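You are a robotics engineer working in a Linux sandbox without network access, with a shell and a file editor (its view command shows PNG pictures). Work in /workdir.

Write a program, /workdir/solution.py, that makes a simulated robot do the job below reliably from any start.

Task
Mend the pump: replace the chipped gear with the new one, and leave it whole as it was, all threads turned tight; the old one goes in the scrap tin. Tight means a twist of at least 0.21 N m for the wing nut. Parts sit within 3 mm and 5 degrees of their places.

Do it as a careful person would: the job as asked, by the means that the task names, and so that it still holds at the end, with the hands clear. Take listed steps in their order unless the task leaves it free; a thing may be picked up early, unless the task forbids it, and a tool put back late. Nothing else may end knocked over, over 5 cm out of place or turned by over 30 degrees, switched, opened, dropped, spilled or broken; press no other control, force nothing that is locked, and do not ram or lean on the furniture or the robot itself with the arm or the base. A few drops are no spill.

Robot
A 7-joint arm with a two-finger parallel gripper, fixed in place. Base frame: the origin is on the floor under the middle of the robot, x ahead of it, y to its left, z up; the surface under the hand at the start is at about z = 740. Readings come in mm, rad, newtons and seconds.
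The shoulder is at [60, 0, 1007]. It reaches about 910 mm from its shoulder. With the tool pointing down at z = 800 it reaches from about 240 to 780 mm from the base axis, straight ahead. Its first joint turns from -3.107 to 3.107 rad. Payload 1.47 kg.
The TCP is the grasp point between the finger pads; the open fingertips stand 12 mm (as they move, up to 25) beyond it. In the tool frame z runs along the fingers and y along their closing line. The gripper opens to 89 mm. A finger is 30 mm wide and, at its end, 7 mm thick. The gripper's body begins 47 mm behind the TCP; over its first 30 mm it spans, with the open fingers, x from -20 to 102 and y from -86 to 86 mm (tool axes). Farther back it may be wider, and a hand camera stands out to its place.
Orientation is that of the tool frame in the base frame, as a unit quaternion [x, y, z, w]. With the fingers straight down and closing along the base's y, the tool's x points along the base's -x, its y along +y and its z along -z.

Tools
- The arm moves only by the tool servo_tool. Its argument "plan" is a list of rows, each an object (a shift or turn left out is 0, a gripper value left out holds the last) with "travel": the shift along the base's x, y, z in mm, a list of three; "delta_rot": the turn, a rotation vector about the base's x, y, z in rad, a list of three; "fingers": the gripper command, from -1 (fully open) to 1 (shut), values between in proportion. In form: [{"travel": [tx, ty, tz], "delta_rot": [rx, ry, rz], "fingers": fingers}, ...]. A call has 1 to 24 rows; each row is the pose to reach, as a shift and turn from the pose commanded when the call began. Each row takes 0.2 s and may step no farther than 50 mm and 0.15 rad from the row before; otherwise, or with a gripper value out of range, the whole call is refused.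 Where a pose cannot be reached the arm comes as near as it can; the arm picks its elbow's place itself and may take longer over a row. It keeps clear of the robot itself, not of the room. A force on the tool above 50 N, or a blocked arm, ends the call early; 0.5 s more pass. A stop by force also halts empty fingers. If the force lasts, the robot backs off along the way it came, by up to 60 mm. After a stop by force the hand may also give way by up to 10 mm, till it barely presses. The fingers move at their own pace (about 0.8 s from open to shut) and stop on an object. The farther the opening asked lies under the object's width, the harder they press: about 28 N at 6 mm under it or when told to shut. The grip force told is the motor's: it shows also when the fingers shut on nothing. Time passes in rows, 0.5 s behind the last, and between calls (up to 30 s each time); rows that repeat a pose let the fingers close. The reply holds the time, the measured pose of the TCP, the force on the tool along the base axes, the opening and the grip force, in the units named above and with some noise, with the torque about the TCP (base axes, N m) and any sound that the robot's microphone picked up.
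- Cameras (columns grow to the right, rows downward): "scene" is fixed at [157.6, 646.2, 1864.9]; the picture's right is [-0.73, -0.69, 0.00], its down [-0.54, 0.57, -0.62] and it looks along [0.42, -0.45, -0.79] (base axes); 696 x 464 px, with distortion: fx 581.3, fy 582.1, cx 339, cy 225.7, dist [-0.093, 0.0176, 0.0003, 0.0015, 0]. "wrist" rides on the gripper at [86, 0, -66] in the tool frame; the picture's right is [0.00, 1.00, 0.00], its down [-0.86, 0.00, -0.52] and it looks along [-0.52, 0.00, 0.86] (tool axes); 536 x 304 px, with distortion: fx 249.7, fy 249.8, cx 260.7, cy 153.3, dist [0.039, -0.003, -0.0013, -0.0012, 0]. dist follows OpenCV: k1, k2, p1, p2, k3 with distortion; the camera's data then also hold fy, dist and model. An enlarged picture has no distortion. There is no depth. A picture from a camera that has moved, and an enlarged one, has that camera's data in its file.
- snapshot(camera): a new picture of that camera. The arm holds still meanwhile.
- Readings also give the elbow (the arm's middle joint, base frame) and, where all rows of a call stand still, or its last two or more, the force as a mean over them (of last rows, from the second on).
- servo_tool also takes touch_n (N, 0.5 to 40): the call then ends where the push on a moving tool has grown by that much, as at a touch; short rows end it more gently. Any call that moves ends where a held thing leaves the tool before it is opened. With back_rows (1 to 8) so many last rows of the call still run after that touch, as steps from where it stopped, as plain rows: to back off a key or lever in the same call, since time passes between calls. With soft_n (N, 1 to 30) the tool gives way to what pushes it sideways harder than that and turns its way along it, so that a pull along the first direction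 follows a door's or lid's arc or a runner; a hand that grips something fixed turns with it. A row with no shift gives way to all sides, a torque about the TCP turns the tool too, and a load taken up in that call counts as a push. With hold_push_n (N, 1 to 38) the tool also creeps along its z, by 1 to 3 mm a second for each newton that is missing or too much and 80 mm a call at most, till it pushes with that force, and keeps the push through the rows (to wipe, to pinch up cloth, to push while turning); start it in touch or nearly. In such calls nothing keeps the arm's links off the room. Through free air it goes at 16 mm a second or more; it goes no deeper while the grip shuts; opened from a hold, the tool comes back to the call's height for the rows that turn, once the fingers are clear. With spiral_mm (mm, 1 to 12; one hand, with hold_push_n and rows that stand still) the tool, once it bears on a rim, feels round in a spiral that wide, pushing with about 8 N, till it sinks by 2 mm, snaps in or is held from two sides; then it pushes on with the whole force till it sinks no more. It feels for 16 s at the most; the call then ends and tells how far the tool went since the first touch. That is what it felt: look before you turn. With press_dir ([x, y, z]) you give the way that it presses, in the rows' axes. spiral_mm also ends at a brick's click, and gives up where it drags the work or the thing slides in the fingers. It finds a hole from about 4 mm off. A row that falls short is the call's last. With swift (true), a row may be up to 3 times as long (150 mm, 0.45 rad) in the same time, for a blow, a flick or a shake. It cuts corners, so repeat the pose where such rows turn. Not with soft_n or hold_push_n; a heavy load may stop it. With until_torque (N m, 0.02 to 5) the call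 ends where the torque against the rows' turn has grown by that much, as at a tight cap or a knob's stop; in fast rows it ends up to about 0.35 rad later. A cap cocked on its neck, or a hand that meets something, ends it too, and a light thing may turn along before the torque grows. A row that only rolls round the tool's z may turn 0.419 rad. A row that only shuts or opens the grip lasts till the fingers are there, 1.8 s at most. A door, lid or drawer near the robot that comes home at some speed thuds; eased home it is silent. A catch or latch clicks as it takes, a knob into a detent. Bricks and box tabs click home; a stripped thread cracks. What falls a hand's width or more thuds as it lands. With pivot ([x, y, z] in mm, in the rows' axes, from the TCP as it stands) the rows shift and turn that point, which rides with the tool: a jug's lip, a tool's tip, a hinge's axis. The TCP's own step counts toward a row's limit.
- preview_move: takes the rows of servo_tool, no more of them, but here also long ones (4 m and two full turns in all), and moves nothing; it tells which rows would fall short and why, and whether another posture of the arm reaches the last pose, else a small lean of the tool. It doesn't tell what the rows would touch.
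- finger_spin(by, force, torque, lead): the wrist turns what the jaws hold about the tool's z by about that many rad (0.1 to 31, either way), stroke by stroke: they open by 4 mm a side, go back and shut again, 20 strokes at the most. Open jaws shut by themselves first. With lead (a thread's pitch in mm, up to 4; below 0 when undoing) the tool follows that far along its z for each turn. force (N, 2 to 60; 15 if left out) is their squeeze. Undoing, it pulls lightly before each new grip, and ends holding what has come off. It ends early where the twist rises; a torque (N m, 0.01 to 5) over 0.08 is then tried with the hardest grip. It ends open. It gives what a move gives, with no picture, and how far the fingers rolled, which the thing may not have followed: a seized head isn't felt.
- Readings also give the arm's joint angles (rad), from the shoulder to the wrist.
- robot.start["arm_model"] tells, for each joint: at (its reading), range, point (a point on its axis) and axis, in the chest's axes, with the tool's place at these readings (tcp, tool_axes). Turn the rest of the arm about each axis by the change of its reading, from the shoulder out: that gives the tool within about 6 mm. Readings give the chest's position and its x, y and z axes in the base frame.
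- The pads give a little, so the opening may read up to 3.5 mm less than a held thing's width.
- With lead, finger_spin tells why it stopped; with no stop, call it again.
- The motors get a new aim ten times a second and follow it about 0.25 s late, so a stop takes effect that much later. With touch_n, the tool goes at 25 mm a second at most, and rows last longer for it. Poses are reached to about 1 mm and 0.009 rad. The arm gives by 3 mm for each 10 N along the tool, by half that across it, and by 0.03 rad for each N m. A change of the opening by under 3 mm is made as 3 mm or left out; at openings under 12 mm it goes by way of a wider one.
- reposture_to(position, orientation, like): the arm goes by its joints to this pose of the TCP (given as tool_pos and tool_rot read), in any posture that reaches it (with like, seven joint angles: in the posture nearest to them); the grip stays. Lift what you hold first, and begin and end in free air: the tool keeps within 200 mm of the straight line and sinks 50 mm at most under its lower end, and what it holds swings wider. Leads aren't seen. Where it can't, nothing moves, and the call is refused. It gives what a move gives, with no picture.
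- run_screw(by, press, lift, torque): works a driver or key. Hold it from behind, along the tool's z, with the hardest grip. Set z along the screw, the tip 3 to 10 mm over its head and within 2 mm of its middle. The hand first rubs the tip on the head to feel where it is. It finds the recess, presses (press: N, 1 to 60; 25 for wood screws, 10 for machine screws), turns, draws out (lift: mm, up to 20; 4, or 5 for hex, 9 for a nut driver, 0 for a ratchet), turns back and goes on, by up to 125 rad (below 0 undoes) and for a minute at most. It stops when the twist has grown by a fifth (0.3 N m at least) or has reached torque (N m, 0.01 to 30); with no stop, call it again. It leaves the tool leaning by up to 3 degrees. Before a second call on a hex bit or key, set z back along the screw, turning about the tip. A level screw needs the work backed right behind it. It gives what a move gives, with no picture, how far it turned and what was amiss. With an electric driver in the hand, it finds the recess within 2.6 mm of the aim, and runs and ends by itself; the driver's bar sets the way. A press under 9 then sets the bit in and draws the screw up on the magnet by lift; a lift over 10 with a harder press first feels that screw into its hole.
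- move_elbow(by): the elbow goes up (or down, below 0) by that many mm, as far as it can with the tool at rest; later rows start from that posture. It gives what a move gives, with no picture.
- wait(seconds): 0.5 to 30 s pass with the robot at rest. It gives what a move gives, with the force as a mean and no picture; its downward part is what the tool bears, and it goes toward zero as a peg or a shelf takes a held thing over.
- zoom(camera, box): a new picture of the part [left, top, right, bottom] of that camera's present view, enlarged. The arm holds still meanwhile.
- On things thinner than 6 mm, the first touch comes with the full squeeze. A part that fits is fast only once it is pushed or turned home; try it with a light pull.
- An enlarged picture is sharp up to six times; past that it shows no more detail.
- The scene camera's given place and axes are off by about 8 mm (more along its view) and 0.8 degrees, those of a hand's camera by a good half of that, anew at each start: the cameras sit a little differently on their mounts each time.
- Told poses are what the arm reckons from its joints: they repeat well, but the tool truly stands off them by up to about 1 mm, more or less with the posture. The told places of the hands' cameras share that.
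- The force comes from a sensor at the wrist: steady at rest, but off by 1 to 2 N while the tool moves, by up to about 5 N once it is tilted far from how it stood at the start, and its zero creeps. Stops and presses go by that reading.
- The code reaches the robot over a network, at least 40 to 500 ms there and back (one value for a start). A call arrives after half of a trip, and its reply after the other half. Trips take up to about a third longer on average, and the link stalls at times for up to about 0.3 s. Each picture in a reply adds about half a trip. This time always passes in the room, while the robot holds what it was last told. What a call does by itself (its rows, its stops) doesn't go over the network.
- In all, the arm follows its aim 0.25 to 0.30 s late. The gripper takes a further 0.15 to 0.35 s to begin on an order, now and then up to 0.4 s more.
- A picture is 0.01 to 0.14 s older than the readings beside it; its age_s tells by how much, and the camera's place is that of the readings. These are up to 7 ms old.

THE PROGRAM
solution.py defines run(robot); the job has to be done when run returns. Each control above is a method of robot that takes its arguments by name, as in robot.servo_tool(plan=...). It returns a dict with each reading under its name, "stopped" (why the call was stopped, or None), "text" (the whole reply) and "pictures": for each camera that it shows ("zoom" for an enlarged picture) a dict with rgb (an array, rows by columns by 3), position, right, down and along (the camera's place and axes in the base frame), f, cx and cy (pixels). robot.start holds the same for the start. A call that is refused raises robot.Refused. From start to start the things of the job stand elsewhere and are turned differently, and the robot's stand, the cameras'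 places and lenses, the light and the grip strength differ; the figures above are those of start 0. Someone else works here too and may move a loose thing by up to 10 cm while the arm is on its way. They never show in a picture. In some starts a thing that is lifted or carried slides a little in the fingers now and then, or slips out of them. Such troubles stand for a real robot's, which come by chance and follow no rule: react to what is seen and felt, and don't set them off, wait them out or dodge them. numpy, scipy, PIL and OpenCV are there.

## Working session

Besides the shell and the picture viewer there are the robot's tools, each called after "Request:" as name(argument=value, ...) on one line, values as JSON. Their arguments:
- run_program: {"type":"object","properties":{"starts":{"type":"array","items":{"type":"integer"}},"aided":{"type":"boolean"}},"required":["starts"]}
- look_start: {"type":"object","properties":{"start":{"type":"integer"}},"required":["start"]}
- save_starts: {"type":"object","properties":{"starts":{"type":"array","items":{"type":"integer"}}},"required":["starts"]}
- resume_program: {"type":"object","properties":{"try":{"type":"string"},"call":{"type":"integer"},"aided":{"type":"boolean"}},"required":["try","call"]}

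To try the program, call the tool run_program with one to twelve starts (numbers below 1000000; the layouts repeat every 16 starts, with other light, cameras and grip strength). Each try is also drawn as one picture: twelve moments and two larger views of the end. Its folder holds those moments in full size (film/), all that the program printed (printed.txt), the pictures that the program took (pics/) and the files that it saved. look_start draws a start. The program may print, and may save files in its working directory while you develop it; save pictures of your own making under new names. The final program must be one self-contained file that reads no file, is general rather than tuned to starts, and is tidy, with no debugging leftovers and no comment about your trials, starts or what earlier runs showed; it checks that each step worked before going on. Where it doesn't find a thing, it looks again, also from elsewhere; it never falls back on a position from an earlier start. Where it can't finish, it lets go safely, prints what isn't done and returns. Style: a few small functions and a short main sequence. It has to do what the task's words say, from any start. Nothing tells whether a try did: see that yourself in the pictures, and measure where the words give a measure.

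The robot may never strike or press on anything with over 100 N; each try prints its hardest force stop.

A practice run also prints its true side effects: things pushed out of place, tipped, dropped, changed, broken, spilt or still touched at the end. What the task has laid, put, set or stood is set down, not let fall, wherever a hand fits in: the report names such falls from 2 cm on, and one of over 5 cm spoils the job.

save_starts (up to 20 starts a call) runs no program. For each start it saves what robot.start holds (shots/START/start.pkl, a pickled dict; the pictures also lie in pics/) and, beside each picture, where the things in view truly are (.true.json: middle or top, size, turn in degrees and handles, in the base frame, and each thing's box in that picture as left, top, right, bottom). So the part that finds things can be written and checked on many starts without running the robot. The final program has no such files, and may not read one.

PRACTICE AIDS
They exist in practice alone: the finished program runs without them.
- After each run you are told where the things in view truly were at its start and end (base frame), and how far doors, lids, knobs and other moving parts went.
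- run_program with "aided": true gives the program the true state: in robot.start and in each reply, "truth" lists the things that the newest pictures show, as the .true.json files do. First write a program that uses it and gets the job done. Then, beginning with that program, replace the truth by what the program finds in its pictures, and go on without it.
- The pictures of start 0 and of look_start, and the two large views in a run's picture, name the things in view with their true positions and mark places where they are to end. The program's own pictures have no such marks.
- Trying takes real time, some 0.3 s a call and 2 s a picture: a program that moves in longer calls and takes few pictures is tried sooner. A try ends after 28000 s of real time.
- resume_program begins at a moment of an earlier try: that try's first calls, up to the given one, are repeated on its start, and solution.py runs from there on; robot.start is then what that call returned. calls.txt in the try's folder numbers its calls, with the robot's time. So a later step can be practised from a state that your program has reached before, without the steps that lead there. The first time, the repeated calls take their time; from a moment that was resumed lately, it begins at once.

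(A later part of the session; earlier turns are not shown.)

```bash
cd /workdir; cat src/finding.py src/parts.py; cat dev/dbg.py; cat dev/sum.sh dev/tq.sh dev/lg.sh; ls
```

```text
from vision import *
from hand import *


# ---------------------------------------------------------------- knowing where things are

HOME = (430, 130, 1050)                         # free air, where the arm sorts out its posture
FAIR, SURE, CLEAR = 0.26, 0.33, 0.46            # scores: enough where a thing is expected, anywhere, to look no further


class Setback(Exception):
    """A step didn't work out and has to be tried again."""


class Bench:
    """The hand, the things and where they were last seen, and what the hand holds."""

    def __init__(self, robot):
        self.hand = Hand(robot)
        self.lens = robot.start["pictures"]["wrist"]
        self.mount, self.correction = inverse(self.hand.tool) @ camera_pose(self.lens), np.eye(4)
        self.cap = Part("shaft cap", CAP, 0, CAP_RESTS, (18, 0, 91), 9, 8, yellow=True)
        self.pulley = Part("pulley", PULLEY, 0, PULLEY_RESTS, (18, 0, 62), 38, 20.5)
        self.nuts = [Part("wing nut", NUT, PI, NUT_RESTS, (x, 0, 52), 12, 13, yellow=True) for x in (52, -52)]
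        self.cover = Part("cover", COVER, 2 * PI, COVER_RESTS, (0, 0, 42), 58, 5)
        self.old = Part("chipped gear", GEAR, PI / 5, GEAR_RESTS, (-18, 0, 14), 28, 18)
        self.new = Part("new gear", GEAR, PI / 5, GEAR_RESTS, (-18, 0, 14), 28, 18)
        self.new.seated = False
        self.parts = [self.cap, self.pulley, *self.nuts, self.cover, self.old, self.new]
        self.pump = Thing("pump", self.assembly(), 2 * PI, side=-PI / 2, height=105)
        self.tin = Thing("scrap tin", TIN, PI, height=190)
        self.held, self.in_hand, self.charts, self.board = None, None, [], []
        self.setbacks, self.tried, self.bumps = 0, [], []       # of the present step: grips tried, obstacles felt

    def assembly(self):
        """The pump with those parts on it that show from outside."""
        fitted = [(part.shape, part.seat) for part in (self.cap, self.pulley, self.cover) if part.seated]
        return joined((BODY, pose()), *fitted, spacing=1.5)

    def place_parts(self):
        for part in self.parts:
            if part.seated:
                part.pose, part.felt = self.pump.pose @ part.seat, True

    def things(self, but=None):
        """Shapes and poses of all else that is known to be on the bench."""
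        others = [thing for thing in (self.pump, self.tin, *self.parts) if thing not in (but, self.held)
                  and thing.pose is not None and not (but is self.pump and thing in self.parts and thing.seated)]
        return [(BODY if thing is self.pump else thing.shape, thing.pose) for thing in others]

    def below(self, point):
        """The place on the bench under that point."""
        return np.r_[point[:2], self.pump.pose[2, 3] - 4]

    def load(self):
        return [(self.held.shape, self.hand.tool @ self.in_hand)] if self.held else []

    # ---- moving among them

    def move(self, *path, **options):
        """As Hand.move, but a stop that wasn't asked for, or a lost load, is a setback."""
        trouble, part = self.hand.move(*path, **options), self.held
        if part and ("left the tool" in (trouble or "") or self.hand.gap < 0.5 * part.width):
            self.held, part.pose, part.near = None, None, self.below(self.hand.now)
            raise Setback(f"the {part.name} slipped out of the fingers")
        if trouble and (trouble == "out of reach" or not {"touch_n", "until_torque", "hold_push_n"} & set(options)):
            raise Setback(f"the arm stopped: {trouble}")
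        return trouble

    def travel(self, goal, *opening):
        """Go to the goal over the top of everything. The hand only turns about the vertical while it is upright."""
        here, goal = self.hand.aim, wound(goal)
        ends = [here, state(here, here[3]), state(goal, goal[3]), goal]
        top = max([shape.highest(where) for shape, where in self.things()], default=900)
        hang = max([30] + [end[2] - self.held.shape.lowest(tool_pose(end) @ self.in_hand) for end in ends if self.held])
        path = [here]
        for end in ends:
            end = drawn_in(raised(end, max(top + hang + 10 - end[2], 0)))
            path += [end] if distance(end, path[-1]) > 2 else []
        self.move(*path[1:], goal, *opening)
        self.hand.trim()

    def unwind(self):
        """Bring the elbow back up, in free air, if it has wandered far to one side."""
        if abs(self.hand.reading["joint angles"][2]) > 0.6 and not self.held:
            home = eased(state(HOME, self.hand.aim[3]))
            with suppress(Setback):
                self.travel(home)
            self.hand.unfold(home)

    def view_from(self, point, yaw, height, ahead=0.0):
        """Hold the hand that high above the point and that far short of it, with empty fingers wide open."""
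        self.unwind()
        opening = [89] if not self.held and self.hand.gap < 85 else []
        self.travel(drawn_in(eased(state(carry(pose(point, yaw), (-ahead, 0, height)), yaw))), *opening)

    def side(self, thing):
        """The hand's yaw for looking at the thing and gripping it. It is another one after each setback."""
        return yaw_of(self.pump.pose) + thing.side + (0, -0.9, 0.9, PI)[self.setbacks % 4]

    # ---- looking at them

    def look(self, point=None, half=None):
        """An enlarged wrist picture that shows half mm around the point, or all that the camera sees."""
        size = np.array(self.lens["rgb"].shape[1::-1])
        box = np.r_[0, 0, size]
        if point is not None:
            local = carry(inverse(self.hand.tool @ self.mount @ self.correction), point)
            pixel = local[:2] / max(local[2], 1) * self.lens["f"] + [self.lens["cx"], self.lens["cy"]]
            margin = np.clip(half * self.lens["f"] / max(local[2], 1), 25, size[1] / 2)
            pixel = np.clip(pixel, margin, size - margin)
            box = np.r_[pixel - margin, pixel + margin]
        picture = self.hand.call("zoom", camera="wrist", box=[int(edge) for edge in box])["pictures"]["zoom"]
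        return View(tones_of(picture["rgb"]), camera_pose(picture) @ self.correction, picture["f"],
                    (picture["cx"], picture["cy"]), fingers(self.hand.tool, self.hand.gap) + self.load())

    def refine(self, thing, where, views, felt=False):
        """How surely all the views show the thing at about that pose, and the pose that suits the last one."""
        shape, spin, start = thing.shape, 0.2 if thing.period else 0, thing.shape.radius / 12 + 1
        views = [view.behind([pair for pair in self.things(thing) if pair[0] is not TIN]) for view in views]
        if thing in self.parts and not felt:
            where = fit(shape, where, views, [5, 5, 5, 0.1, 0.1, 0.2], start)[0]
        if tilt_of(where) < 0.08:
            where = pose(shape.middle(where), yaw_of(where)) @ pose(-shape.centre)
            where = fit(shape, where, views, [5, 5, 0 if felt else 3, 0, 0, spin], start)[0]
        fits = [fit(shape, where, [view], [2, 2, 0, 0, 0, spin], 1)[0] for view in views] if views[1:] else [where]
        return min(score(shape, at, view) for at, view in zip(fits, views)), fits[-1]

    def recognise(self, thing, view, centre, half):
        """The score and pose of what looks most like the thing, resting within half mm of centre."""
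        found = [self.refine(thing, where, [view]) for where in guesses(thing.shape, thing.lyings, view, centre, half)]
        found = [(sure, where) for sure, where in found
                 if (not thing.yellow or view.is_yellow(thing.shape, where)) and not self.taken(thing, where)]
        return max(found, key=lambda pair: pair[0] - 0.03 * tilt_of(pair[1]), default=(0, None))

    def taken(self, thing, where):
        """Whether something else is known to be there. A part always has room on its seat and right above it."""
        if thing not in self.parts:
            return False
        radius, core = thing.shape.radius, carry(where, [thing.shape.centre, UP * thing.belly])
        x, y, z = carry(inverse(self.pump.pose @ thing.seat), core[1])
        return (np.hypot(x, y) > 0.35 * radius or z < thing.belly - 6) and any(
            shape is not TIN and shape.contains(carry(inverse(at), core)).any()
            or shape is thing.shape and apart(shape.middle(at), core[0]) < 0.6 * radius
            for shape, at in self.things(thing))

    def at_seat(self, part, where, within=4.0):
        """Whether the part at that pose stands upright in line with its seat."""
        return apart(where[:3, 3], (self.pump.pose @ part.seat)[:3, 3]) < within and tilt_of(where) < 0.15

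    def which_end(self, part, sure, where, view):
        """The score and pose of the part as found or end for end, going by that in which the two differ."""
        other = part.reversed(where)
        if other is not None:
            surer, other = self.refine(part, other, [view])
            view = view.behind(self.things(part))
            if surer > FAIR and telling(part.shape, other, where, view) > telling(part.shape, where, other, view):
                sure, where = surer, other
        if part is self.cover and view.is_yellow(BUSH, where @ pose(yaw=PI)):
            where = where @ pose(yaw=PI)
        return sure, where

    def sight(self, thing, least, *earlier):
        """Look for the thing where it should be, then close by. Returns the view if it was seen."""
        shape = thing.shape
        view = self.look(thing.middle, shape.radius + (10 if earlier else 20))
        sure, where = self.refine(thing, thing.pose, [*earlier, view], thing.felt)
        if sure < CLEAR or thing in self.parts and not thing.felt:
            surer, other = self.recognise(thing, view, np.r_[thing.middle[:2], shape.lowest(thing.pose)], 40)
            if surer > max(SURE, sure + (0.16 if earlier else 0.08)):
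                sure, where, thing.felt = surer, thing.alike(other, thing.pose), False
        if thing in self.parts and not thing.felt:
            sure, where = self.which_end(thing, sure, where, view)
        if sure < least or self.taken(thing, where):
            return None
        thing.pose = where
        return view

    def perches(self, thing):
        """Places on the pump and in the tin where a part may have come to lie."""
        if thing not in self.parts:
            return []
        top, plate = 52 if self.cover.seated else 42, product((48, -48), (32, -32), [8])
        on_pump = [thing.seat[:3, 3], *plate, (-18, 0, 25), (30, 0, top), (-30, 0, top), (18, 0, 90)]
        return [*carry(self.pump.pose, on_pump), *carry(self.tin.pose, [(-25, 0, 4), (25, 0, 4)])]

    def search(self, thing):
        """Look the bench over from several sides, and closer at all that stands out. Yields likely poses."""
        radius, tried = thing.shape.radius, []
        half = max(0.6 * radius + 15, 40)
        for *shift, turn in [(0, 0, -0.3), (0, 0, -1.5), (0, 0, 1.5), (-80, -250, -0.3), (-80, 250, -0.3)]:
            centre, found = thing.near + [*shift, 0], []
            self.view_from(centre, bearing(centre) + turn, 260, 70)
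            places = standouts(self.look().behind(self.things(thing)), centre + UP * 15, 240, min(radius, 60))
            for place in sorted([*places[:8] - UP * 15, *self.perches(thing)], key=lambda at: apart(at, centre)):
                sure, where = self.recognise(thing, self.look(place + UP * 15, 0.8 * radius + half), place, half)
                if sure > FAIR and all(apart(thing.shape.middle(where), other) > 10 for other in tried):
                    found.append((sure, where))
                    if sure > CLEAR:
                        tried.append(thing.shape.middle(where))
                        break
            yield from [where for _, where in sorted(found, key=lambda pair: -pair[0])[:2]]

    def see(self, thing, least=FAIR):
        """Look at the thing from right above, following it if it has shifted. Returns the view if it was seen."""
        for _ in range(3):
            before = thing.middle
            self.view_from(before, self.side(thing), thing.height)
            view = self.sight(thing, least)
            if view is None or apart(before, thing.middle) < 15:
                return view
        return None

    def find(self, thing):
        """Make sure where the thing is, searching for it with an empty hand if need be. Returns a view of it."""
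        last = thing.pose
        if last is not None:
            thing.near = self.below(thing.middle)
            if view := self.see(thing):
                return view
        for where in [] if self.held else self.search(thing):
            thing.pose, thing.felt = where, False
            if view := self.see(thing, SURE):
                return view
            thing.pose = last
        raise Setback(f"the {thing.name} isn't to be seen")

    def inspect(self):
        """Measure how the held part sits in the fingers."""
        shape, tool = self.held.shape, self.hand.tool
        view = self.look(shape.middle(tool @ self.in_hand), shape.radius + 6)
        view.camera, view.blockers = inverse(tool) @ view.camera, fingers(np.eye(4), self.hand.gap)
        fits = [fit(shape, pose((0, 0, slip)) @ self.in_hand, [view], [1, 0.4, 2.5, 0.005, 0.06, 0.1], 2)[0]
                for slip in (0, -3, 3)]
        best = max(fits, key=lambda where: score(shape, where, view))
        if score(shape, best, view) > FAIR:
            self.in_hand = best
        if tilt_of(FLIP @ self.in_hand) < 0.07:
            middle = shape.middle(self.in_hand)
            self.in_hand = pose(middle) @ FLIP @ pose(yaw=yaw_of(FLIP @ self.in_hand)) @ pose(-shape.centre)

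    def free_spot(self, part):
        """A bare, even place for the part, near the pump and well clear of everything."""
        half = abs(carry(pose(yaw=yaw_of(self.pump.pose)), part.shape.corners)[:, :2]).max(0).clip(27) + 18
        spread = np.min([unevenness(chart, half)[::5, ::5].ravel() for chart in self.charts], axis=0)
        spots = self.charts[0].plane[::5, ::5].reshape(-1, 3)
        taken = np.vstack([carry(where, shape.points[::20]) for shape, where in self.things()])
        room = KDTree(taken[:, :2]).query(spots[:, :2])[0] - part.shape.radius
        out, away = (np.linalg.norm((spots - point)[:, :2], axis=1) for point in (SHOULDER, self.pump.middle))
        cost = 400 * spread + away + 6 * np.maximum(70 - room, 0) + 10 * np.maximum(abs(out - 480) - 160, 0)
        return spots[np.argsort(cost)[8 * self.setbacks]]
from geom import *


# ---------------------------------------------------------------- the things of the job (origin at the foot)

def arc(radius, x, y, degrees):
    return np.c_[x + radius * np.cos(np.radians(degrees)), y + radius * np.sin(np.radians(degrees))]


def teeth(low):
    flank = np.array([(12.5, 1.8), (16.5, 2.3), (18.5, 1.8), (20.8, 0.5)])
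    tooth = prism(np.vstack([flank, flank * [1, -1]]), low, 28)
    return [lathe((13, low), (13, 28))] + [carry(pose(yaw=k * PI / 5), tooth) for k in range(10)]


OVAL = mirrored(arc(29, 34, 0, [0, 30, 60, 90]))
WING = np.array([(x, y, z) for x, z in [(5, 9), (8.3, 17), (13, 18), (14.6, 13.2), (10.3, 5), (5.4, 3.5)]
                 for y in (-1.5, 1.5)])
CAP = Shape([lathe((10.5, 0), (10.9, 0.8), (10.9, 14.6), (9.2, 16))], [rim(9.15, 16), rim(5.3, 0, facing=-1)], 0.5)
PULLEY = Shape([lathe((11, 0), (11, 13)), lathe((28, 13), (28, 14), (20, 20)), lathe((20, 20), (28, 26), (28, 28))],
               [rim(5.3, 28), rim(5.3, 0, facing=-1)])
NUT = Shape([lathe((6.6, 0), (6.6, 9.1)), WING, WING * [-1, 1, 1]], [rim(3.6, 9.1), rim(3.6, 0, facing=-1)], 0.5)
BUSH = Shape([lathe((11, 10), (11, 20), x=18)])                         # brass, on the cover
COVER = Shape([prism(OVAL, 0, 10), *BUSH.solids, lathe((10.8, 10), (10.8, 18), (10, 19), x=-18)],
              [rim(5.5, 20, 18), rim(4, 10, 52), rim(4, 10, -52)]
              + [rim(radius, 0, x, facing=-1) for radius, x in ((5.5, 18), (5.5, -18), (4, 52), (4, -52))])
GEAR = Shape([*teeth(8), lathe((3.8, 0), (5, 1.2), (5, 42.8), (3.8, 44))])
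DRIVE = Shape(teeth(26))
PORTS = [carry(pose((0, 0, 26), turn=(PI / 2, 0, 0)), prism(outline, -end, end))
         for outline, end in ((circle(4.8), 51), (circle(8.5, sides=6), 35))]
BODY = Shape([prism(mirrored([(79.7, 49.7)]), 0.5, 9.5), prism(OVAL, 10, 42), *PORTS,
              lathe((5, 42), (5, 98.5), (3.5, 100), x=18), *[lathe((3, 42), (3, 63), (2, 64), x=x) for x in (52, -52)]],
             [(level(mirrored(arc(21.7, 18, 0, range(6, 147, 10))), 42), 1)], 1.5)
TIN = Shape([prism(mirrored(arc(9.8, 52.5, 37.5, [0, 22, 45, 68, 90])), 0, 30)], spacing=2)
BOARD = Shape([prism(mirrored([(390, 155)]) - [0, 40], -13, 0),          # under the pump, with a block on it
               prism(mirrored([(28, 28)]) + [-205, 30], 0, 10)], spacing=4)
FINGER = Shape([prism(mirrored([(15, 3.5)]) + [0, 3.5], -45, 0), prism(mirrored([(15, 7)]) + [0, 7], -60, -13)],
               spacing=9)


def reach(gap):
    """How far the fingertips stand beyond the TCP at that opening."""
    return np.interp(gap, [0, 8, 14, 22, 30, 40, 56, 70, 89], [24.6, 25.1, 25.5, 25.5, 25.1, 24.3, 21.9, 19, 12.3])


# A way to lie: tilted by that many degrees, after one of the spins about its own axis. The fingers then take it at
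# the waist, that high over its foot, where it is that wide, reaching at least that depth past its axis. Next they
# set it down as nearly as they can at the tilt via.
Rest = namedtuple("Rest", "tilt width waist spins depth via", defaults=[(0,), 3, 0])
CAP_RESTS = [Rest(0, 21.6, 2.5), Rest(90, 21.6, 8), Rest(180, 21.6, 3.5)]
PULLEY_RESTS = [Rest(0, 56, 12), Rest(36, 56, 12), Rest(90, 56, 20.5), Rest(180, 56, 13.5)]
NUT_RESTS = [Rest(0, 3.2, 11.5), Rest(46, 14, 5.5, (67, -67)), Rest(90, 28.5, 13, (20, -20), depth=6),
             Rest(119, 29.2, 13, via=88), Rest(180, 13.5, 3.5)]
COVER_RESTS = [Rest(0, 58, 2.5), Rest(22, 58, 2.5, (0, 90, 180, 270)), Rest(180, 58, 5)]
GEAR_RESTS = [Rest(0, 10, 30.5), Rest(27.5, 10, 30.5, (0, 18)), Rest(52, 10, 39, (0, 18)), Rest(70, 10, 39, (0, 18)),
              Rest(90, 41, 18, (0, 18)), Rest(135, 41, 18, (0, 18))]


class Thing:
    """period: the turn after which it looks the same (0 if round); side and height: from where it is best seen
    (the hand's yaw on the pump's, and its height over the thing); yellow: whether its colour tells it;
    near: where to search for it; felt: whether it stands upright at a height that is known by touch."""

    def __init__(self, name, shape, period, rests=(Rest(0, 0, 0),), side=PI, height=150, yellow=False):
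        self.name, self.shape, self.period, self.rests = name, shape, period, rests
        self.side, self.height, self.yellow = side, height, yellow
        self.pose, self.near, self.felt = None, None, False
        self.lyings = [shape.resting(*np.radians([rest.tilt, spin]), yaw) for rest in rests for spin in rest.spins
                       for yaw in np.arange(0, 2 * PI if rest.tilt % 180 else period + 0.01, PI / 20)]

    @property
    def middle(self):
        return self.shape.middle(self.pose)

    def alike(self, where, other):
        """Of the poses in which it looks as it does at where, the nearest to the other."""
        spin = yaw_of(inverse(where) @ other)
        return where @ pose(yaw=spin - (wrap(spin, self.period) if self.period else 0))


class Part(Thing):
    """seat: its place on the pump; slide: how far it must rise from there to be free; belly: the height of its
    widest part; width: that of the last grip on it; rough: whether that grip was only to fetch it."""

    def __init__(self, name, shape, period, rests, seat, slide, belly, yellow=False):
        super().__init__(name, shape, period, rests, side=PI * (seat[0] >= 0), yellow=yellow)
        self.seat, self.slide, self.belly = pose(seat), slide, belly
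        self.seated, self.width, self.rough = True, None, False

    @property
    def rest(self):
        return min(self.rests, key=lambda rest: abs(np.radians(rest.tilt) - tilt_of(self.pose)))

    @property
    def tumbled(self):
        return self.rest.tilt > 40

    def reversed(self, where):
        """The pose in which it would look much the same, end for end, or None if it can't rest so."""
        if any(abs(np.radians(180 - rest.tilt) - tilt_of(where)) < 0.2 for rest in self.rests):
            return where @ pose(UP * 2 * self.belly, turn=(PI, 0, 0))
        return None
import pickle, time, traceback, builtins
LOG = open('log.txt', 'w', buffering=1)
def log(*a): builtins.print(*a, file=LOG)
def print(*a): builtins.print(*a); log('!!', *a)
def brief(r):
    s = '; '.join(l for l in r['text'].split('\n') if not l.startswith(('chest', 'elbow', 'joint angles', 'tool_rot', 'joints allow', 'mean force')))
    for a, b in (('ft_force', 'F'), ('wrist_torque', 'T'), ('finger_gap', 'gap'), ('finger_force', 'gf'), ('tool_pos', 'p'), ('clock: ', ''), ('the force on the tool changed by as much as was asked', 'touch'), ("the commanded pose now lies on the row's line, as far along as the tool got", 'online')): s = s.replace(a, b)
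    return s
_call = Hand.call
COUNT = [0, 0]; TRUTH = []; DBG = {}
def call(self, control, **k):
    r = _call(self, control, **k); COUNT[0] += 1
    if r.get('truth'): TRUTH[:] = r['truth']
    if control not in ('zoom', 'snapshot'):
        n = self.now
        log('#%d' % COUNT[0], control.replace('servo_tool', ''), {a: b for a, b in k.items() if a not in ('plan', 'position', 'orientation', 'like')} or '', brief(r), 'yaw %.0f lean %.0f' % (np.degrees(n[3]), np.degrees(np.hypot(*n[4:]))), 'j', ' '.join('%.1f' % q for q in self.reading['joint angles']))
    else:
        COUNT[1] += 1; pic = r['pictures']['zoom']; b = DBG.get('bench')
        log('#%d' % COUNT[0], 'zoom d%03d' % COUNT[1])
        pickle.dump(dict(pic=pic, truth=r.get('truth'), last={k: v for k, v in self.reading.items() if k != 'pictures'}, correction=b.correction, state=snap(b)), open('d%03d.pkl' % COUNT[1], 'wb'))
    return r
Hand.call = call
_send = Hand.send
def send(self, rows, options):
    t = _send(self, rows, options); off = (self.now - rows[-1][0])[:3]
    if not t and 'hold_push_n' not in options and np.linalg.norm(off) > 1.5: log('    OFF %.1f' % np.linalg.norm(off), off.round(1))
    return t
Hand.send = send
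KEYS = ['cap', 'pulley', 'nut0', 'nut1', 'cover', 'old', 'new', 'pump', 'tin']
def snap(b):
    ts = b.parts + [b.pump, b.tin]
    return dict(pose={k: t.pose for k, t in zip(KEYS, ts)}, felt={k: t.felt for k, t in zip(KEYS, ts)}, seated={k: t.seated for k, t in zip(KEYS, b.parts)}, held=KEYS[ts.index(b.held)] if b.held else None, in_hand=b.in_hand)
NAMES = {'shaft cap': 'yellow shaft cap', 'pulley': 'belt pulley', 'cover': 'pump cover', 'pump': 'pump body'}
def versus(thing, where):
    m = thing.shape.middle(where) if thing.name != 'pump' else carry(where, (0, 0, 32))
    s = '%s at %s yaw %.1f tilt %.1f' % (thing.name, m.round(1), np.degrees(yaw_of(where)), np.degrees(tilt_of(where)))
    ts = sorted([t for t in TRUTH if t['name'] == NAMES.get(thing.name, thing.name)], key=lambda t: np.linalg.norm(m - t['centre']))
    return s + (' | err %s yaw %s tilt %s' % ((m - ts[0]['centre']).round(1), ts[0]['yaw'], ts[0]['tilt']) if ts else '')
def wrap_method(name, after):
    f = getattr(Bench, name)
    def g(self, *a, **k):
        DBG['bench'] = self; t = time.process_time(); r = f(self, *a, **k); after(self, r, time.process_time() - t, *a); return r
    setattr(Bench, name, g)
wrap_method('__init__', lambda *a: None)
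def _ref(b, r, t, thing, where, views, felt=False):
    if DBG.get('rec') is None: log('    REFINE%d%s %.2f' % (len(views), 'f' * bool(felt), r[0]), versus(thing, r[1]))
    else: DBG['rec'].append((round(float(r[0]), 2), int(np.degrees(tilt_of(r[1])))))
wrap_method('refine', _ref)
_recognise = Bench.recognise
def recognise(b, thing, view, centre, half, *a):
    DBG['rec'] = []; t = time.process_time(); r = _recognise(b, thing, view, centre, half, *a); rec = sorted(DBG.pop('rec'), reverse=True)[:4]
    log('    RECOG %.2f' % r[0], thing.name, centre.round(), rec, '%.1fs' % (time.process_time() - t), versus(thing, r[1]) if r[0] > FAIR else ''); return r
Bench.recognise = recognise
wrap_method('inspect', lambda b, r, t: log('    INHAND', b.in_hand[:3, 3].round(1), 'pitch %.1f' % np.degrees(np.arctan2(b.in_hand[0, 2], -b.in_hand[2, 2])), versus(b.held, b.hand.tool @ b.in_hand)))
wrap_method('free_spot', lambda b, r, t, p: log('    SPOT', r.round(), '%.1fs' % t))
wrap_method('place_parts', lambda b, r, t: log('    PUMP', versus(b.pump, b.pump.pose), b.correction[:3, 3].round(1), 'gear %.1f' % np.degrees(yaw_of(b.new.seat))))
_plan_grip = plan_grip
def plan_grip(bench, part):
    t = time.process_time(); g = _plan_grip(bench, part); h = inverse(part.pose) @ tool_pose(g)
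    log('    GRIP', 'rough' if part.rough else 'proper', 'w %.1f' % part.width, 'tip', carry(h, UP * reach(part.width)).round(), 'line', h[:3, 1].round(1), 'lean %.0f' % np.degrees(np.hypot(*g[4:])), '%.1fs' % (time.process_time() - t)); return g
_feel = feel_obstacle
def feel_obstacle(bench):
    n = len(bench.bumps); _feel(bench); log('    BUMP', [carry(inverse(bench.hand.tool), b.mean(0)).round() for b in bench.bumps[n:]])
_persist = persist
def persist(bench, step, *a):
    log('=====', step.__name__, *[x.name for x in a]); return _persist(bench, step, *a)
_run = run
def run(robot):
    try: _run(robot)
    except Exception: log(traceback.format_exc()); raise
#!/bin/sh
for d in /workdir/runs/$1_start*; do echo "## $(basename $d): $(grep -c '^#' $d/log.txt) calls, $(grep '^#' $d/log.txt | grep -o ' [0-9.]*; p:' | tail -1) $(grep -h 'Traceback' $d/log.txt)"; awk '/^=====/{s=$0} /^!!/{print NR, substr(s,7), $0} /heard/{match($0,/heard: [a-z, ]*/); h=h" ["substr(s,7)": "substr($0,RSTART+7,RLENGTH-11)"]"} END{print h}' $d/log.txt; done
#!/bin/sh
# final twists of the nuts
for d in /workdir/runs/$1_start*; do echo -n "${d##*start}: "; awk '/===== put_on wing nut/,/===== put_on pulley/' $d/log.txt | grep -E "^#" | grep -v zoom | grep -B1 -E "gf: 0" | grep -E "gf: 2" | grep -o -E "T: \[[^]]*\]" | awk '{v=$NF; sub(/]/,"",v); if (v+0>0.15) printf "%s ", v}'; echo; done
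#!/bin/sh
# lg.sh run from to
sed -n "$2,$3p" /workdir/runs/$1/log.txt | sed 's/; F: \[\([^]]*\)\]; T: [^;]*;/ F[\1]/; s/ j [-0-9. ]*$//; s/; gf: [0-9.]*//; s/the commanded pose is now the measured one//' | cut -c1-${4:-200}
dev
pics
runs
shots
solution.py
src
start0
```

```bash
cd /workdir; cat src/geom.py src/vision.py; cat dev/build.py
```

```text
from collections import namedtuple
from contextlib import suppress
from copy import copy
from itertools import permutations, product

import cv2
import numpy as np
from scipy.spatial import ConvexHull, KDTree
from scipy.spatial.transform import Rotation

PI = np.pi
UP = np.array([0.0, 0.0, 1.0])
FLIP = np.diag([-1.0, 1.0, -1.0, 1.0])      # the tool with its fingers down and its camera towards the robot
inverse = np.linalg.inv


# ---------------------------------------------------------------- poses (4 x 4 matrices, mm and rad)

def pose(at=(0, 0, 0), yaw=0.0, turn=(0, 0, 0)):
    """Turned by yaw about z, then by the rotation vector turn, then shifted to at."""
    matrix = np.eye(4)
    matrix[:3, :3] = cv2.Rodrigues(np.array(turn, float))[0] @ cv2.Rodrigues(UP * yaw)[0]
    matrix[:3, 3] = at
    return matrix


def carry(matrix, points):
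    return np.asarray(points, float) @ matrix[:3, :3].T + matrix[:3, 3]


def nudged(matrix, change):
    """The pose shifted by change[:3] and turned about its own origin by change[3:]."""
    result = pose(matrix[:3, 3] + change[:3], turn=change[3:])
    result[:3, :3] = result[:3, :3] @ matrix[:3, :3]
    return result


def yaw_of(matrix):
    return np.arctan2(matrix[1, 0] - matrix[0, 1], matrix[0, 0] + matrix[1, 1])


def tilt_of(matrix):
    return np.arccos(np.clip(matrix[2, 2], -1, 1))


def wrap(angle, period=2 * PI):
    return (angle + period / 2) % period - period / 2


def unit(vector):
    return vector / (np.linalg.norm(vector, axis=-1, keepdims=True) + 1e-12)


def apart(a, b):
    """Level distance between two points."""
    return np.hypot(a[0] - b[0], a[1] - b[1])


# ---------------------------------------------------------------- shapes

def circle(radius, x=0.0, sides=32):
    angles = np.arange(sides) * 2 * PI / sides
    return np.c_[x + radius * np.cos(angles), radius * np.sin(angles)]


def mirrored(quarter):
    """A whole outline from its part in the first quadrant."""
    half = np.vstack([quarter, np.array(quarter)[::-1] * [-1, 1]])
    return np.vstack([half, -half])


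def level(outline, z):
    return np.c_[outline, np.full(len(outline), float(z))]


def prism(outline, low, high):
    return np.vstack([level(outline, low), level(outline, high)])


def lathe(*profile, x=0.0):
    """A convex turned solid from its (radius, height) pairs."""
    return np.vstack([level(circle(radius, x), z) for radius, z in profile])


def rim(radius, z, x=0.0, facing=1):
    """The edge of a bore in a face that looks up (1) or down (-1)."""
    return level(circle(radius, x), z), facing


def faces_of(corners):
    """The planes of a convex solid, and its edges: both ends and the normals of both faces."""
    hull = ConvexHull(corners)
    normals = hull.equations[:, :3]
    edges = [(*corners[np.delete(hull.simplices[face], k)], normals[face], normals[other])
             for face, neighbours in enumerate(hull.neighbors) for k, other in enumerate(neighbours)
             if other > face and normals[face] @ normals[other] < 0.9999]
    return np.unique(hull.equations.round(5), axis=0), edges


def sampled(edges, spacing):
    """Evenly spread along the edges: the point, the tangent and the normals of both faces."""
    return np.array([(a + (b - a) * (i + 0.5) / count, unit(b - a), left, right) for a, b, left, right in edges
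                     for count in [max(1, round(np.linalg.norm(b - a) / spacing))] for i in range(count)])


def flush(samples, planes):
    """Which edge samples vanish in a face of another solid."""
    depth = samples[:, 0] @ planes[:, :3].T + planes[:, 3]
    return (abs(depth.max(1)) < 0.01) & ((samples[:, 2:] * planes[depth.argmax(1), None, :3]).sum(2).max(1) > 0.9999)


class Shape:
    """Points along the edges of convex solids, and along rims drawn on their level faces."""

    def __init__(self, solids, rims=(), spacing=1.0):
        self.solids, self.rims = list(solids), list(rims)
        self.planes, edges = zip(*map(faces_of, self.solids))
        groups = [sampled(own, spacing) for own in edges]
        for k, other in permutations(range(len(groups)), 2):
            groups[k] = groups[k][~flush(groups[k], self.planes[other])]
        groups += [sampled([(a, b, UP * facing, UP * facing) for a, b in zip(ring, np.roll(ring, 1, axis=0))], spacing)
                   for ring, facing in self.rims]
        self.points, self.tangents, self.left, self.right = np.vstack(groups).transpose(1, 0, 2)
        bend = (self.left * self.right).sum(1)
        self.sharp = (bend < 0.8) | (bend > 0.99995)
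        self.corners = np.vstack(self.solids)
        self.centre = (self.corners.min(0) + self.corners.max(0)) / 2
        self.radius = np.linalg.norm(self.corners - self.centre, axis=1).max()

    def middle(self, where):
        return carry(where, self.centre)

    def lowest(self, where):
        return carry(where, self.corners)[:, 2].min()

    def highest(self, where):
        return carry(where, self.corners)[:, 2].max()

    def contains(self, points):
        return np.any([(points @ planes[:, :3].T + planes[:, 3] < 0).all(-1) for planes in self.planes], axis=0)

    def resting(self, tilt, spin, yaw):
        """The pose in which it lies on the plane z = 0, with its middle over the origin."""
        turned = pose(yaw=yaw) @ pose(yaw=spin, turn=(tilt, 0, 0))
        return pose(np.r_[-self.middle(turned)[:2], -self.lowest(turned)]) @ turned

    def hides(self, points, eye):
        """Which of the points lie behind this shape as seen from the eye, all in its own frame."""
        hidden = np.zeros(len(points), bool)
        for planes in self.planes:
            start = points @ planes[:, :3].T + planes[:, 3] + 0.12
            rate = planes[:, :3] @ eye + planes[:, 3] + 0.12 - start
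            meet = -start / np.where(rate == 0, 1e-9, rate)
            hidden |= np.where(rate < 0, meet, 0).max(1) < np.where(rate < 0, 1, meet).min(1)
        return hidden

    def outline(self, eye, most):
        """The edge points that show from the eye, with their tangents."""
        sight = unit(eye - self.points)
        left, right = (sight * self.left).sum(1), (sight * self.right).sum(1)
        drawn = np.flatnonzero(np.where(self.sharp, np.maximum(left, right) > 0, left * right < 0))
        drawn = drawn[np.linspace(0, len(drawn) - 1, min(most, len(drawn))).astype(int)]
        drawn = drawn[~self.hides(self.points[drawn], eye)]
        return self.points[drawn], self.tangents[drawn]


def joined(*placed, spacing=1.0):
    """One shape from (shape, pose) pairs."""
    solids = [carry(where, solid) for shape, where in placed for solid in shape.solids]
    rims = [(carry(where, ring), facing) for shape, where in placed for ring, facing in shape.rims]
    return Shape(solids, rims, spacing)
from parts import *


# ---------------------------------------------------------------- seeing

COMPASS = circle(1, sides=16)[:8]


def camera_pose(picture):
    axes = np.column_stack([picture[key] for key in ("right", "down", "along")])
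    return pose(picture["position"], turn=Rotation.from_matrix(axes).as_rotvec())


def tones_of(rgb):
    """Brightness and two colour contrasts, on a log scale."""
    red, green, blue = cv2.split(np.log(rgb.astype(np.float32) + 20))
    return cv2.merge([(red + green + blue) / 3, red - blue, 0.8 * (red + blue - 2 * green)])


def fingers(tool, gap):
    return [(FINGER, tool @ pose((0, side * gap / 2, reach(gap)), PI / 2 - side * PI / 2)) for side in (1, -1)]


class View:
    """A picture without distortion, its colour gradients, and the shapes known to stand in the way."""

    def __init__(self, tones, camera, focus, middle, blockers=(), blur=1.0):
        self.tones, self.camera, self.focus, self.middle = tones, camera, focus, np.array(middle)
        self.blockers, self.size = list(blockers), np.array(tones.shape[1::-1])
        smooth = cv2.GaussianBlur(tones, (0, 0), blur)
        dx, dy = (cv2.Sobel(smooth, cv2.CV_32F, k, 1 - k, scale=1 / 8) for k in (1, 0))
        tensor = cv2.merge([(dx * dx).sum(2), (dx * dy).sum(2), (dy * dy).sum(2)])
        self.tensor = np.nan_to_num(tensor)
        self.grain = 2.5 * np.sqrt(np.nanmedian(np.append(tensor[..., 0] + tensor[..., 2], 0))) + 0.004

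    @property
    def eye(self):
        return self.camera[:3, 3]

    def project(self, points, camera=None):
        local = carry(inverse(self.camera if camera is None else camera), points)
        return local[..., :2] / np.maximum(local[..., 2:], 1) * self.focus + self.middle

    def scale(self, point):
        """Pixels per mm at that point."""
        return self.focus / max((point - self.eye) @ self.camera[:3, 2], 1)

    def behind(self, things):
        """The same picture, with those shapes in the way too."""
        view = copy(self)
        view.blockers = self.blockers + things
        return view

    def corrected(self, correction):
        """The same picture, as from a camera that sits differently on its mount."""
        view = copy(self)
        view.camera = self.camera @ correction
        return view

    def covered(self, things):
        """The pixels that those shapes cover."""
        mask = np.zeros(self.size[::-1], np.uint8)
        for corners in [carry(where, solid) for shape, where in things for solid in shape.solids]:
            cv2.fillConvexPoly(mask, cv2.convexHull(self.project(corners).clip(-9999, 9999).astype(np.int32)), 1)
        return mask > 0

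    def is_yellow(self, shape, where):
        shown = self.covered([(shape, where)]) & ~self.covered(self.blockers)
        return (self.tones[shown, 2] < -0.1).sum() > 0.4 * shown.sum()

    def overhead(self, centre, half, pitch):
        """The level square around centre as seen straight down from the same place, at pitch mm per pixel."""
        steps = np.arange(-half, half, pitch)
        plane = centre + np.stack(np.broadcast_arrays(-steps[None], steps[:, None], 0), -1)
        tones = cv2.GaussianBlur(self.tones, (0, 0), max(0.4 * pitch * self.scale(centre), 0.3))
        tones[self.covered(self.blockers)] = np.nan
        tones = cv2.remap(tones, self.project(plane).astype(np.float32), None, cv2.INTER_LINEAR,
                          borderValue=(np.nan,) * 3)
        offset = (self.eye - centre)[:2] * [-1, 1]
        flat = View(tones, pose(self.eye) @ FLIP, (self.eye[2] - centre[2]) / pitch, (half + offset) / pitch, blur=0.7)
        flat.plane = plane
        return flat

    def edges(self, shape, where, most):
        """The shape's visible edge points (its own frame), their pixels and their normals in the picture."""
        points, tangents = shape.outline(carry(inverse(where), self.eye), most)
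        placed = carry(where, points)
        pixels = self.project(placed)
        keep = ((pixels > 2) & (pixels < self.size - 3)).all(1)
        for other, other_pose in self.blockers:
            back = inverse(other_pose)
            keep &= ~other.hides(carry(back, placed), carry(back, self.eye))
        along = self.project(carry(where, points + 0.1 * tangents)) - pixels
        return points[keep], pixels[keep], unit(along[keep])[:, ::-1] * [1, -1]

    def strength(self, tensor, normals):
        """Gradient across the normals, and from 0 to 1 how much that looks like an edge."""
        nx, ny = normals[..., 0], normals[..., 1]
        across = np.maximum(tensor[..., 0] * nx * nx + 2 * tensor[..., 1] * nx * ny + tensor[..., 2] * ny * ny, 0)
        share = across / (tensor[..., 0] + tensor[..., 2] + 1e-9)
        return np.sqrt(across), share ** 3 * across / (across + self.grain ** 2)

    def match(self, pixels, normals, spread):
        """For each edge point the offset along its normal to the likeliest edge, and that edge's quality."""
        steps = np.arange(-int(2.5 * spread + 2), int(2.5 * spread + 2) + 1)
        line = (pixels[:, None] + steps[:, None] * normals[:, None]).astype(np.float32)
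        slope, quality = self.strength(cv2.remap(self.tensor, line, None, cv2.INTER_LINEAR), normals[:, None])
        before, here, after = slope[:, :-2], slope[:, 1:-1], slope[:, 2:]
        offsets = steps[1:-1] + 0.5 * (after - before) / np.maximum(2 * here - before - after, 1e-9)
        quality = np.where((here >= before) & (here > after), quality[:, 1:-1], 0)
        best = (quality * np.sqrt(here) * np.exp(-0.5 * (steps[1:-1] / spread) ** 2)).argmax(1)
        rows = np.arange(len(best))
        return np.clip(offsets[rows, best], steps[0], steps[-1]), quality[rows, best]

    def hits(self, shape, where):
        """For each visible edge point of the shape: from 0 to 1 how well it meets an edge, its pixel, its normal."""
        _, pixels, normals = self.edges(shape, where, 900)
        spread = max(0.8, 0.3 * self.scale(where[:3, 3]))
        offsets, quality = self.match(pixels, normals, spread) if len(pixels) else np.zeros((2, 0))
        return quality * np.exp(-0.5 * (offsets / spread) ** 2), pixels, normals


def weakest(hits, normals, counts):
    """The share of edge points that found an edge, for the direction in which fewest did. hits[k] sums up
    counts[k] points with the normal normals[k]."""
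    weights = (COMPASS[::2] @ normals.T) ** 2
    return (np.tensordot(weights / np.maximum(weights @ counts, 15)[:, None], hits, 1)).min(0)


def score(shape, where, view):
    """From 0 to 1: how much of the shape's outline the view shows at that pose."""
    hits, _, normals = view.hits(shape, where)
    return weakest(hits, normals, np.ones(len(hits)))


def telling(shape, where, other, view):
    """From 0 to 1: how well the view shows the edges that the shape has at that pose, and not at the other."""
    hits, pixels, _ = view.hits(shape, where)
    own = KDTree(view.edges(shape, other, 2000)[1]).query(pixels)[0] > view.scale(where[:3, 3])
    return (hits[own].sum() + 4) / (own.sum() + 16)


def fit(shape, where, views, freedom, start=3.0):
    """Pull the shape's edges onto the pictures' edges, which lie up to about twice start (mm) off. freedom
    holds the expected error of its pose: three shifts and three turns, in the base frame. With six more the
    camera's own pose is refined as well. Returns the pose and the camera's correction."""
    freedom = np.r_[freedom, np.zeros(12 - len(freedom))]
    total, free = np.zeros(12), np.flatnonzero(freedom)

    def poses(change):
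        return nudged(where, change[:6]), pose(change[6:9], turn=change[9:])

    for spread in np.geomspace(start, 0.3, 4 + int(start ** 0.5 * 2)):
        placed, correction = poses(total)
        pairs = []
        for view in views:
            told, view = view.camera, view.corrected(correction)
            points, pixels, normals = view.edges(shape, placed, 900)
            if len(points):
                px = max(spread * view.scale(where[:3, 3]), 0.8)
                offsets, quality = view.match(pixels, normals, px)
                pairs.append((view, told, points, normals / px, ((pixels * normals).sum(1) + offsets) / px, quality))
        if not pairs:
            break

        def misfit(change):
            moved, shift = poses(change)
            return np.concatenate([(view.project(carry(moved, points), told @ shift) * normals).sum(1) - aims
                                   for view, told, points, normals, aims, _ in pairs])

        quality, error = np.concatenate([pair[-1] for pair in pairs]), misfit(total)
        slopes = np.column_stack([(misfit(total + 1e-3 * freedom * np.eye(12)[k]) - error) * 1e3 for k in free])
        step = np.zeros(len(free))
        for _ in range(4):
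            weighted = slopes.T * (0.3 * quality / (1 + 4 * (error + slopes @ step) ** 2))
            pull = weighted @ error + total[free] / freedom[free]
            step = -np.linalg.solve(weighted @ slopes + np.eye(len(free)), pull)
        total[free] += step * freedom[free]
    return poses(total)


def varied(shape, poses):
    """The first dozen poses that differ: four at any one place, and more only of another tilt."""
    kept = []
    for where in poses:
        near = [other for other in kept if apart(shape.middle(where), shape.middle(other)) < shape.radius]
        if len(near) < 4 or all(abs(tilt_of(where) - tilt_of(other)) > 0.1 for other in near):
            kept += [where] if all(np.abs(where - other)[:3, :3].max() > 0.25 for other in near) else []
        if len(kept) == 12:
            break
    return kept


def guesses(shape, lyings, view, centre, half):
    """Slide the shape, in each of its resting poses, over the level square around centre: the best places."""
    pitch, margin, tiles = shape.radius / 22, 50, int(np.ceil(half / 55))
    lift = UP * 0.6 * shape.corners[:, 2].max()
    flat = view.overhead(centre + lift, half + margin * pitch, pitch)
    layers = np.array([cv2.GaussianBlur(cv2.dilate(flat.strength(flat.tensor, normal)[1].astype(np.float32), None),
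                                        (0, 0), 0.8) for normal in COMPASS])
    layers -= 0.7 * layers.mean(0)
    span, found = int(np.ceil(half / tiles / pitch)), []
    for x, y in product(half * ((2 * np.arange(tiles) + 1) / tiles - 1), repeat=2):
        for lying in lyings:
            where = pose(centre + [x, y, 0]) @ lying
            _, pixels, normals = flat.edges(shape, where, 160)
            turns = np.round(np.arctan2(normals[:, 1], normals[:, 0]) * 8 / PI).astype(int) % 8
            corners = np.clip(np.round(pixels).astype(int) - span, 0, flat.size - 2 * span)
            votes = np.zeros((8, 2 * span, 2 * span), np.float32)
            for k, (u, v) in zip(turns, corners):
                votes[k] += layers[k, v:v + 2 * span, u:u + 2 * span]
            _, best, _, (u, v) = cv2.minMaxLoc(weakest(votes, COMPASS, np.bincount(turns, minlength=8)))
            found.append((best, pose(((span - u) * pitch, (v - span) * pitch, 0)) @ where))
    return varied(shape, [where for _, where in sorted(found, key=lambda pair: -pair[0])])


def standouts(view, centre, half, size):
    """Places around centre where edges of all directions crowd as on a thing of that radius, the likeliest first."""
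    flat = view.overhead(centre, half, 1.5)
    xx, xy, yy = cv2.split(cv2.GaussianBlur(np.minimum(flat.tensor, 0.02).clip(-0.02), (0, 0), size / 4))
    crowd = np.sqrt(np.maximum((xx + yy) / 2 - np.hypot((xx - yy) / 2, xy), 0))
    peaks = (crowd == cv2.dilate(crowd, np.ones((int(size),) * 2))) & (crowd > 0.005)
    places = flat.plane[peaks]
    return places[np.argsort(-crowd[peaks] / (1 + np.linalg.norm(places - centre, axis=1) / half))]


def unevenness(flat, half):
    """For each place of an overhead view: how far the tones vary within half (x, y) mm and stray from the usual."""
    window = np.ones((2 * half[::-1] * flat.scale(flat.plane[0, 0])).astype(int))
    spread = sum(cv2.dilate(cv2.medianBlur(np.nan_to_num(sign * flat.tones, nan=9), 5), window, borderValue=(9,) * 3)
                 for sign in (1, -1))
    return spread.max(2) + np.nan_to_num(abs(flat.tones[..., 1] - np.nanmedian(flat.tones[..., 1])))
#!/usr/bin/env python3
"""build.py out file... : concatenate sources, dropping imports of each other"""
import sys,re
out,*fs=sys.argv[1:]
txt=''
for f in fs:
    s=open(f).read()
    s=re.sub(r'^from (geom|parts|vision|hand|finding|skills|job|dbg) import \*\n+','',s,flags=re.M)
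    txt+=('\n\n' if txt else '')+s.rstrip('\n')+'\n'
open(out,'w').write(txt)
```

```bash
cd /workdir; ls runs | tail -8; dev/sum.sh 038; grep -n -E "stuck|STAGED|=====" runs/038_start108/log.txt
```

```text
037_start187
037_start188
037_start189
037_start190
038_start104
038_start105
038_start108
038_start109
## 038_start104: 367 calls,  872.7; p: 
263 take_off wing nut !! True
410 take_off wing nut !! True
537 put_on wing nut !! True
 [take_off shaft cap: pop ]
## 038_start105: 364 calls,  749.0; p: 
249 take_off wing nut !! True
387 take_off wing nut !! True
510 put_on wing nut !! True
 [take_off shaft cap: pop ]
## 038_start108: 399 calls,  852.2; p: 
262 take_off wing nut !! True
402 take_off wing nut !! Setback: the fingers missed the wings.
435 take_off wing nut !! Setback: the wing nut is stuck.
465 take_off wing nut !! True
586 put_on wing nut !! True
 [take_off shaft cap: pop ]
## 038_start109: 385 calls,  825.2; p: 
258 take_off wing nut !! Setback: the wing nut is stuck.
287 take_off wing nut !! True
430 take_off wing nut !! True
554 put_on wing nut !! True
 [take_off shaft cap: pop ]
2:===== calibrate
37:===== survey
63:===== take_off shaft cap
90:===== take_off pulley
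185:STAGED 12
221:STAGED 20
222:===== take_off wing nut
319:STAGED 12
357:STAGED 20
358:===== take_off wing nut
435:!! Setback: the wing nut is stuck.
466:===== half
495:===== put_on wing nut
```

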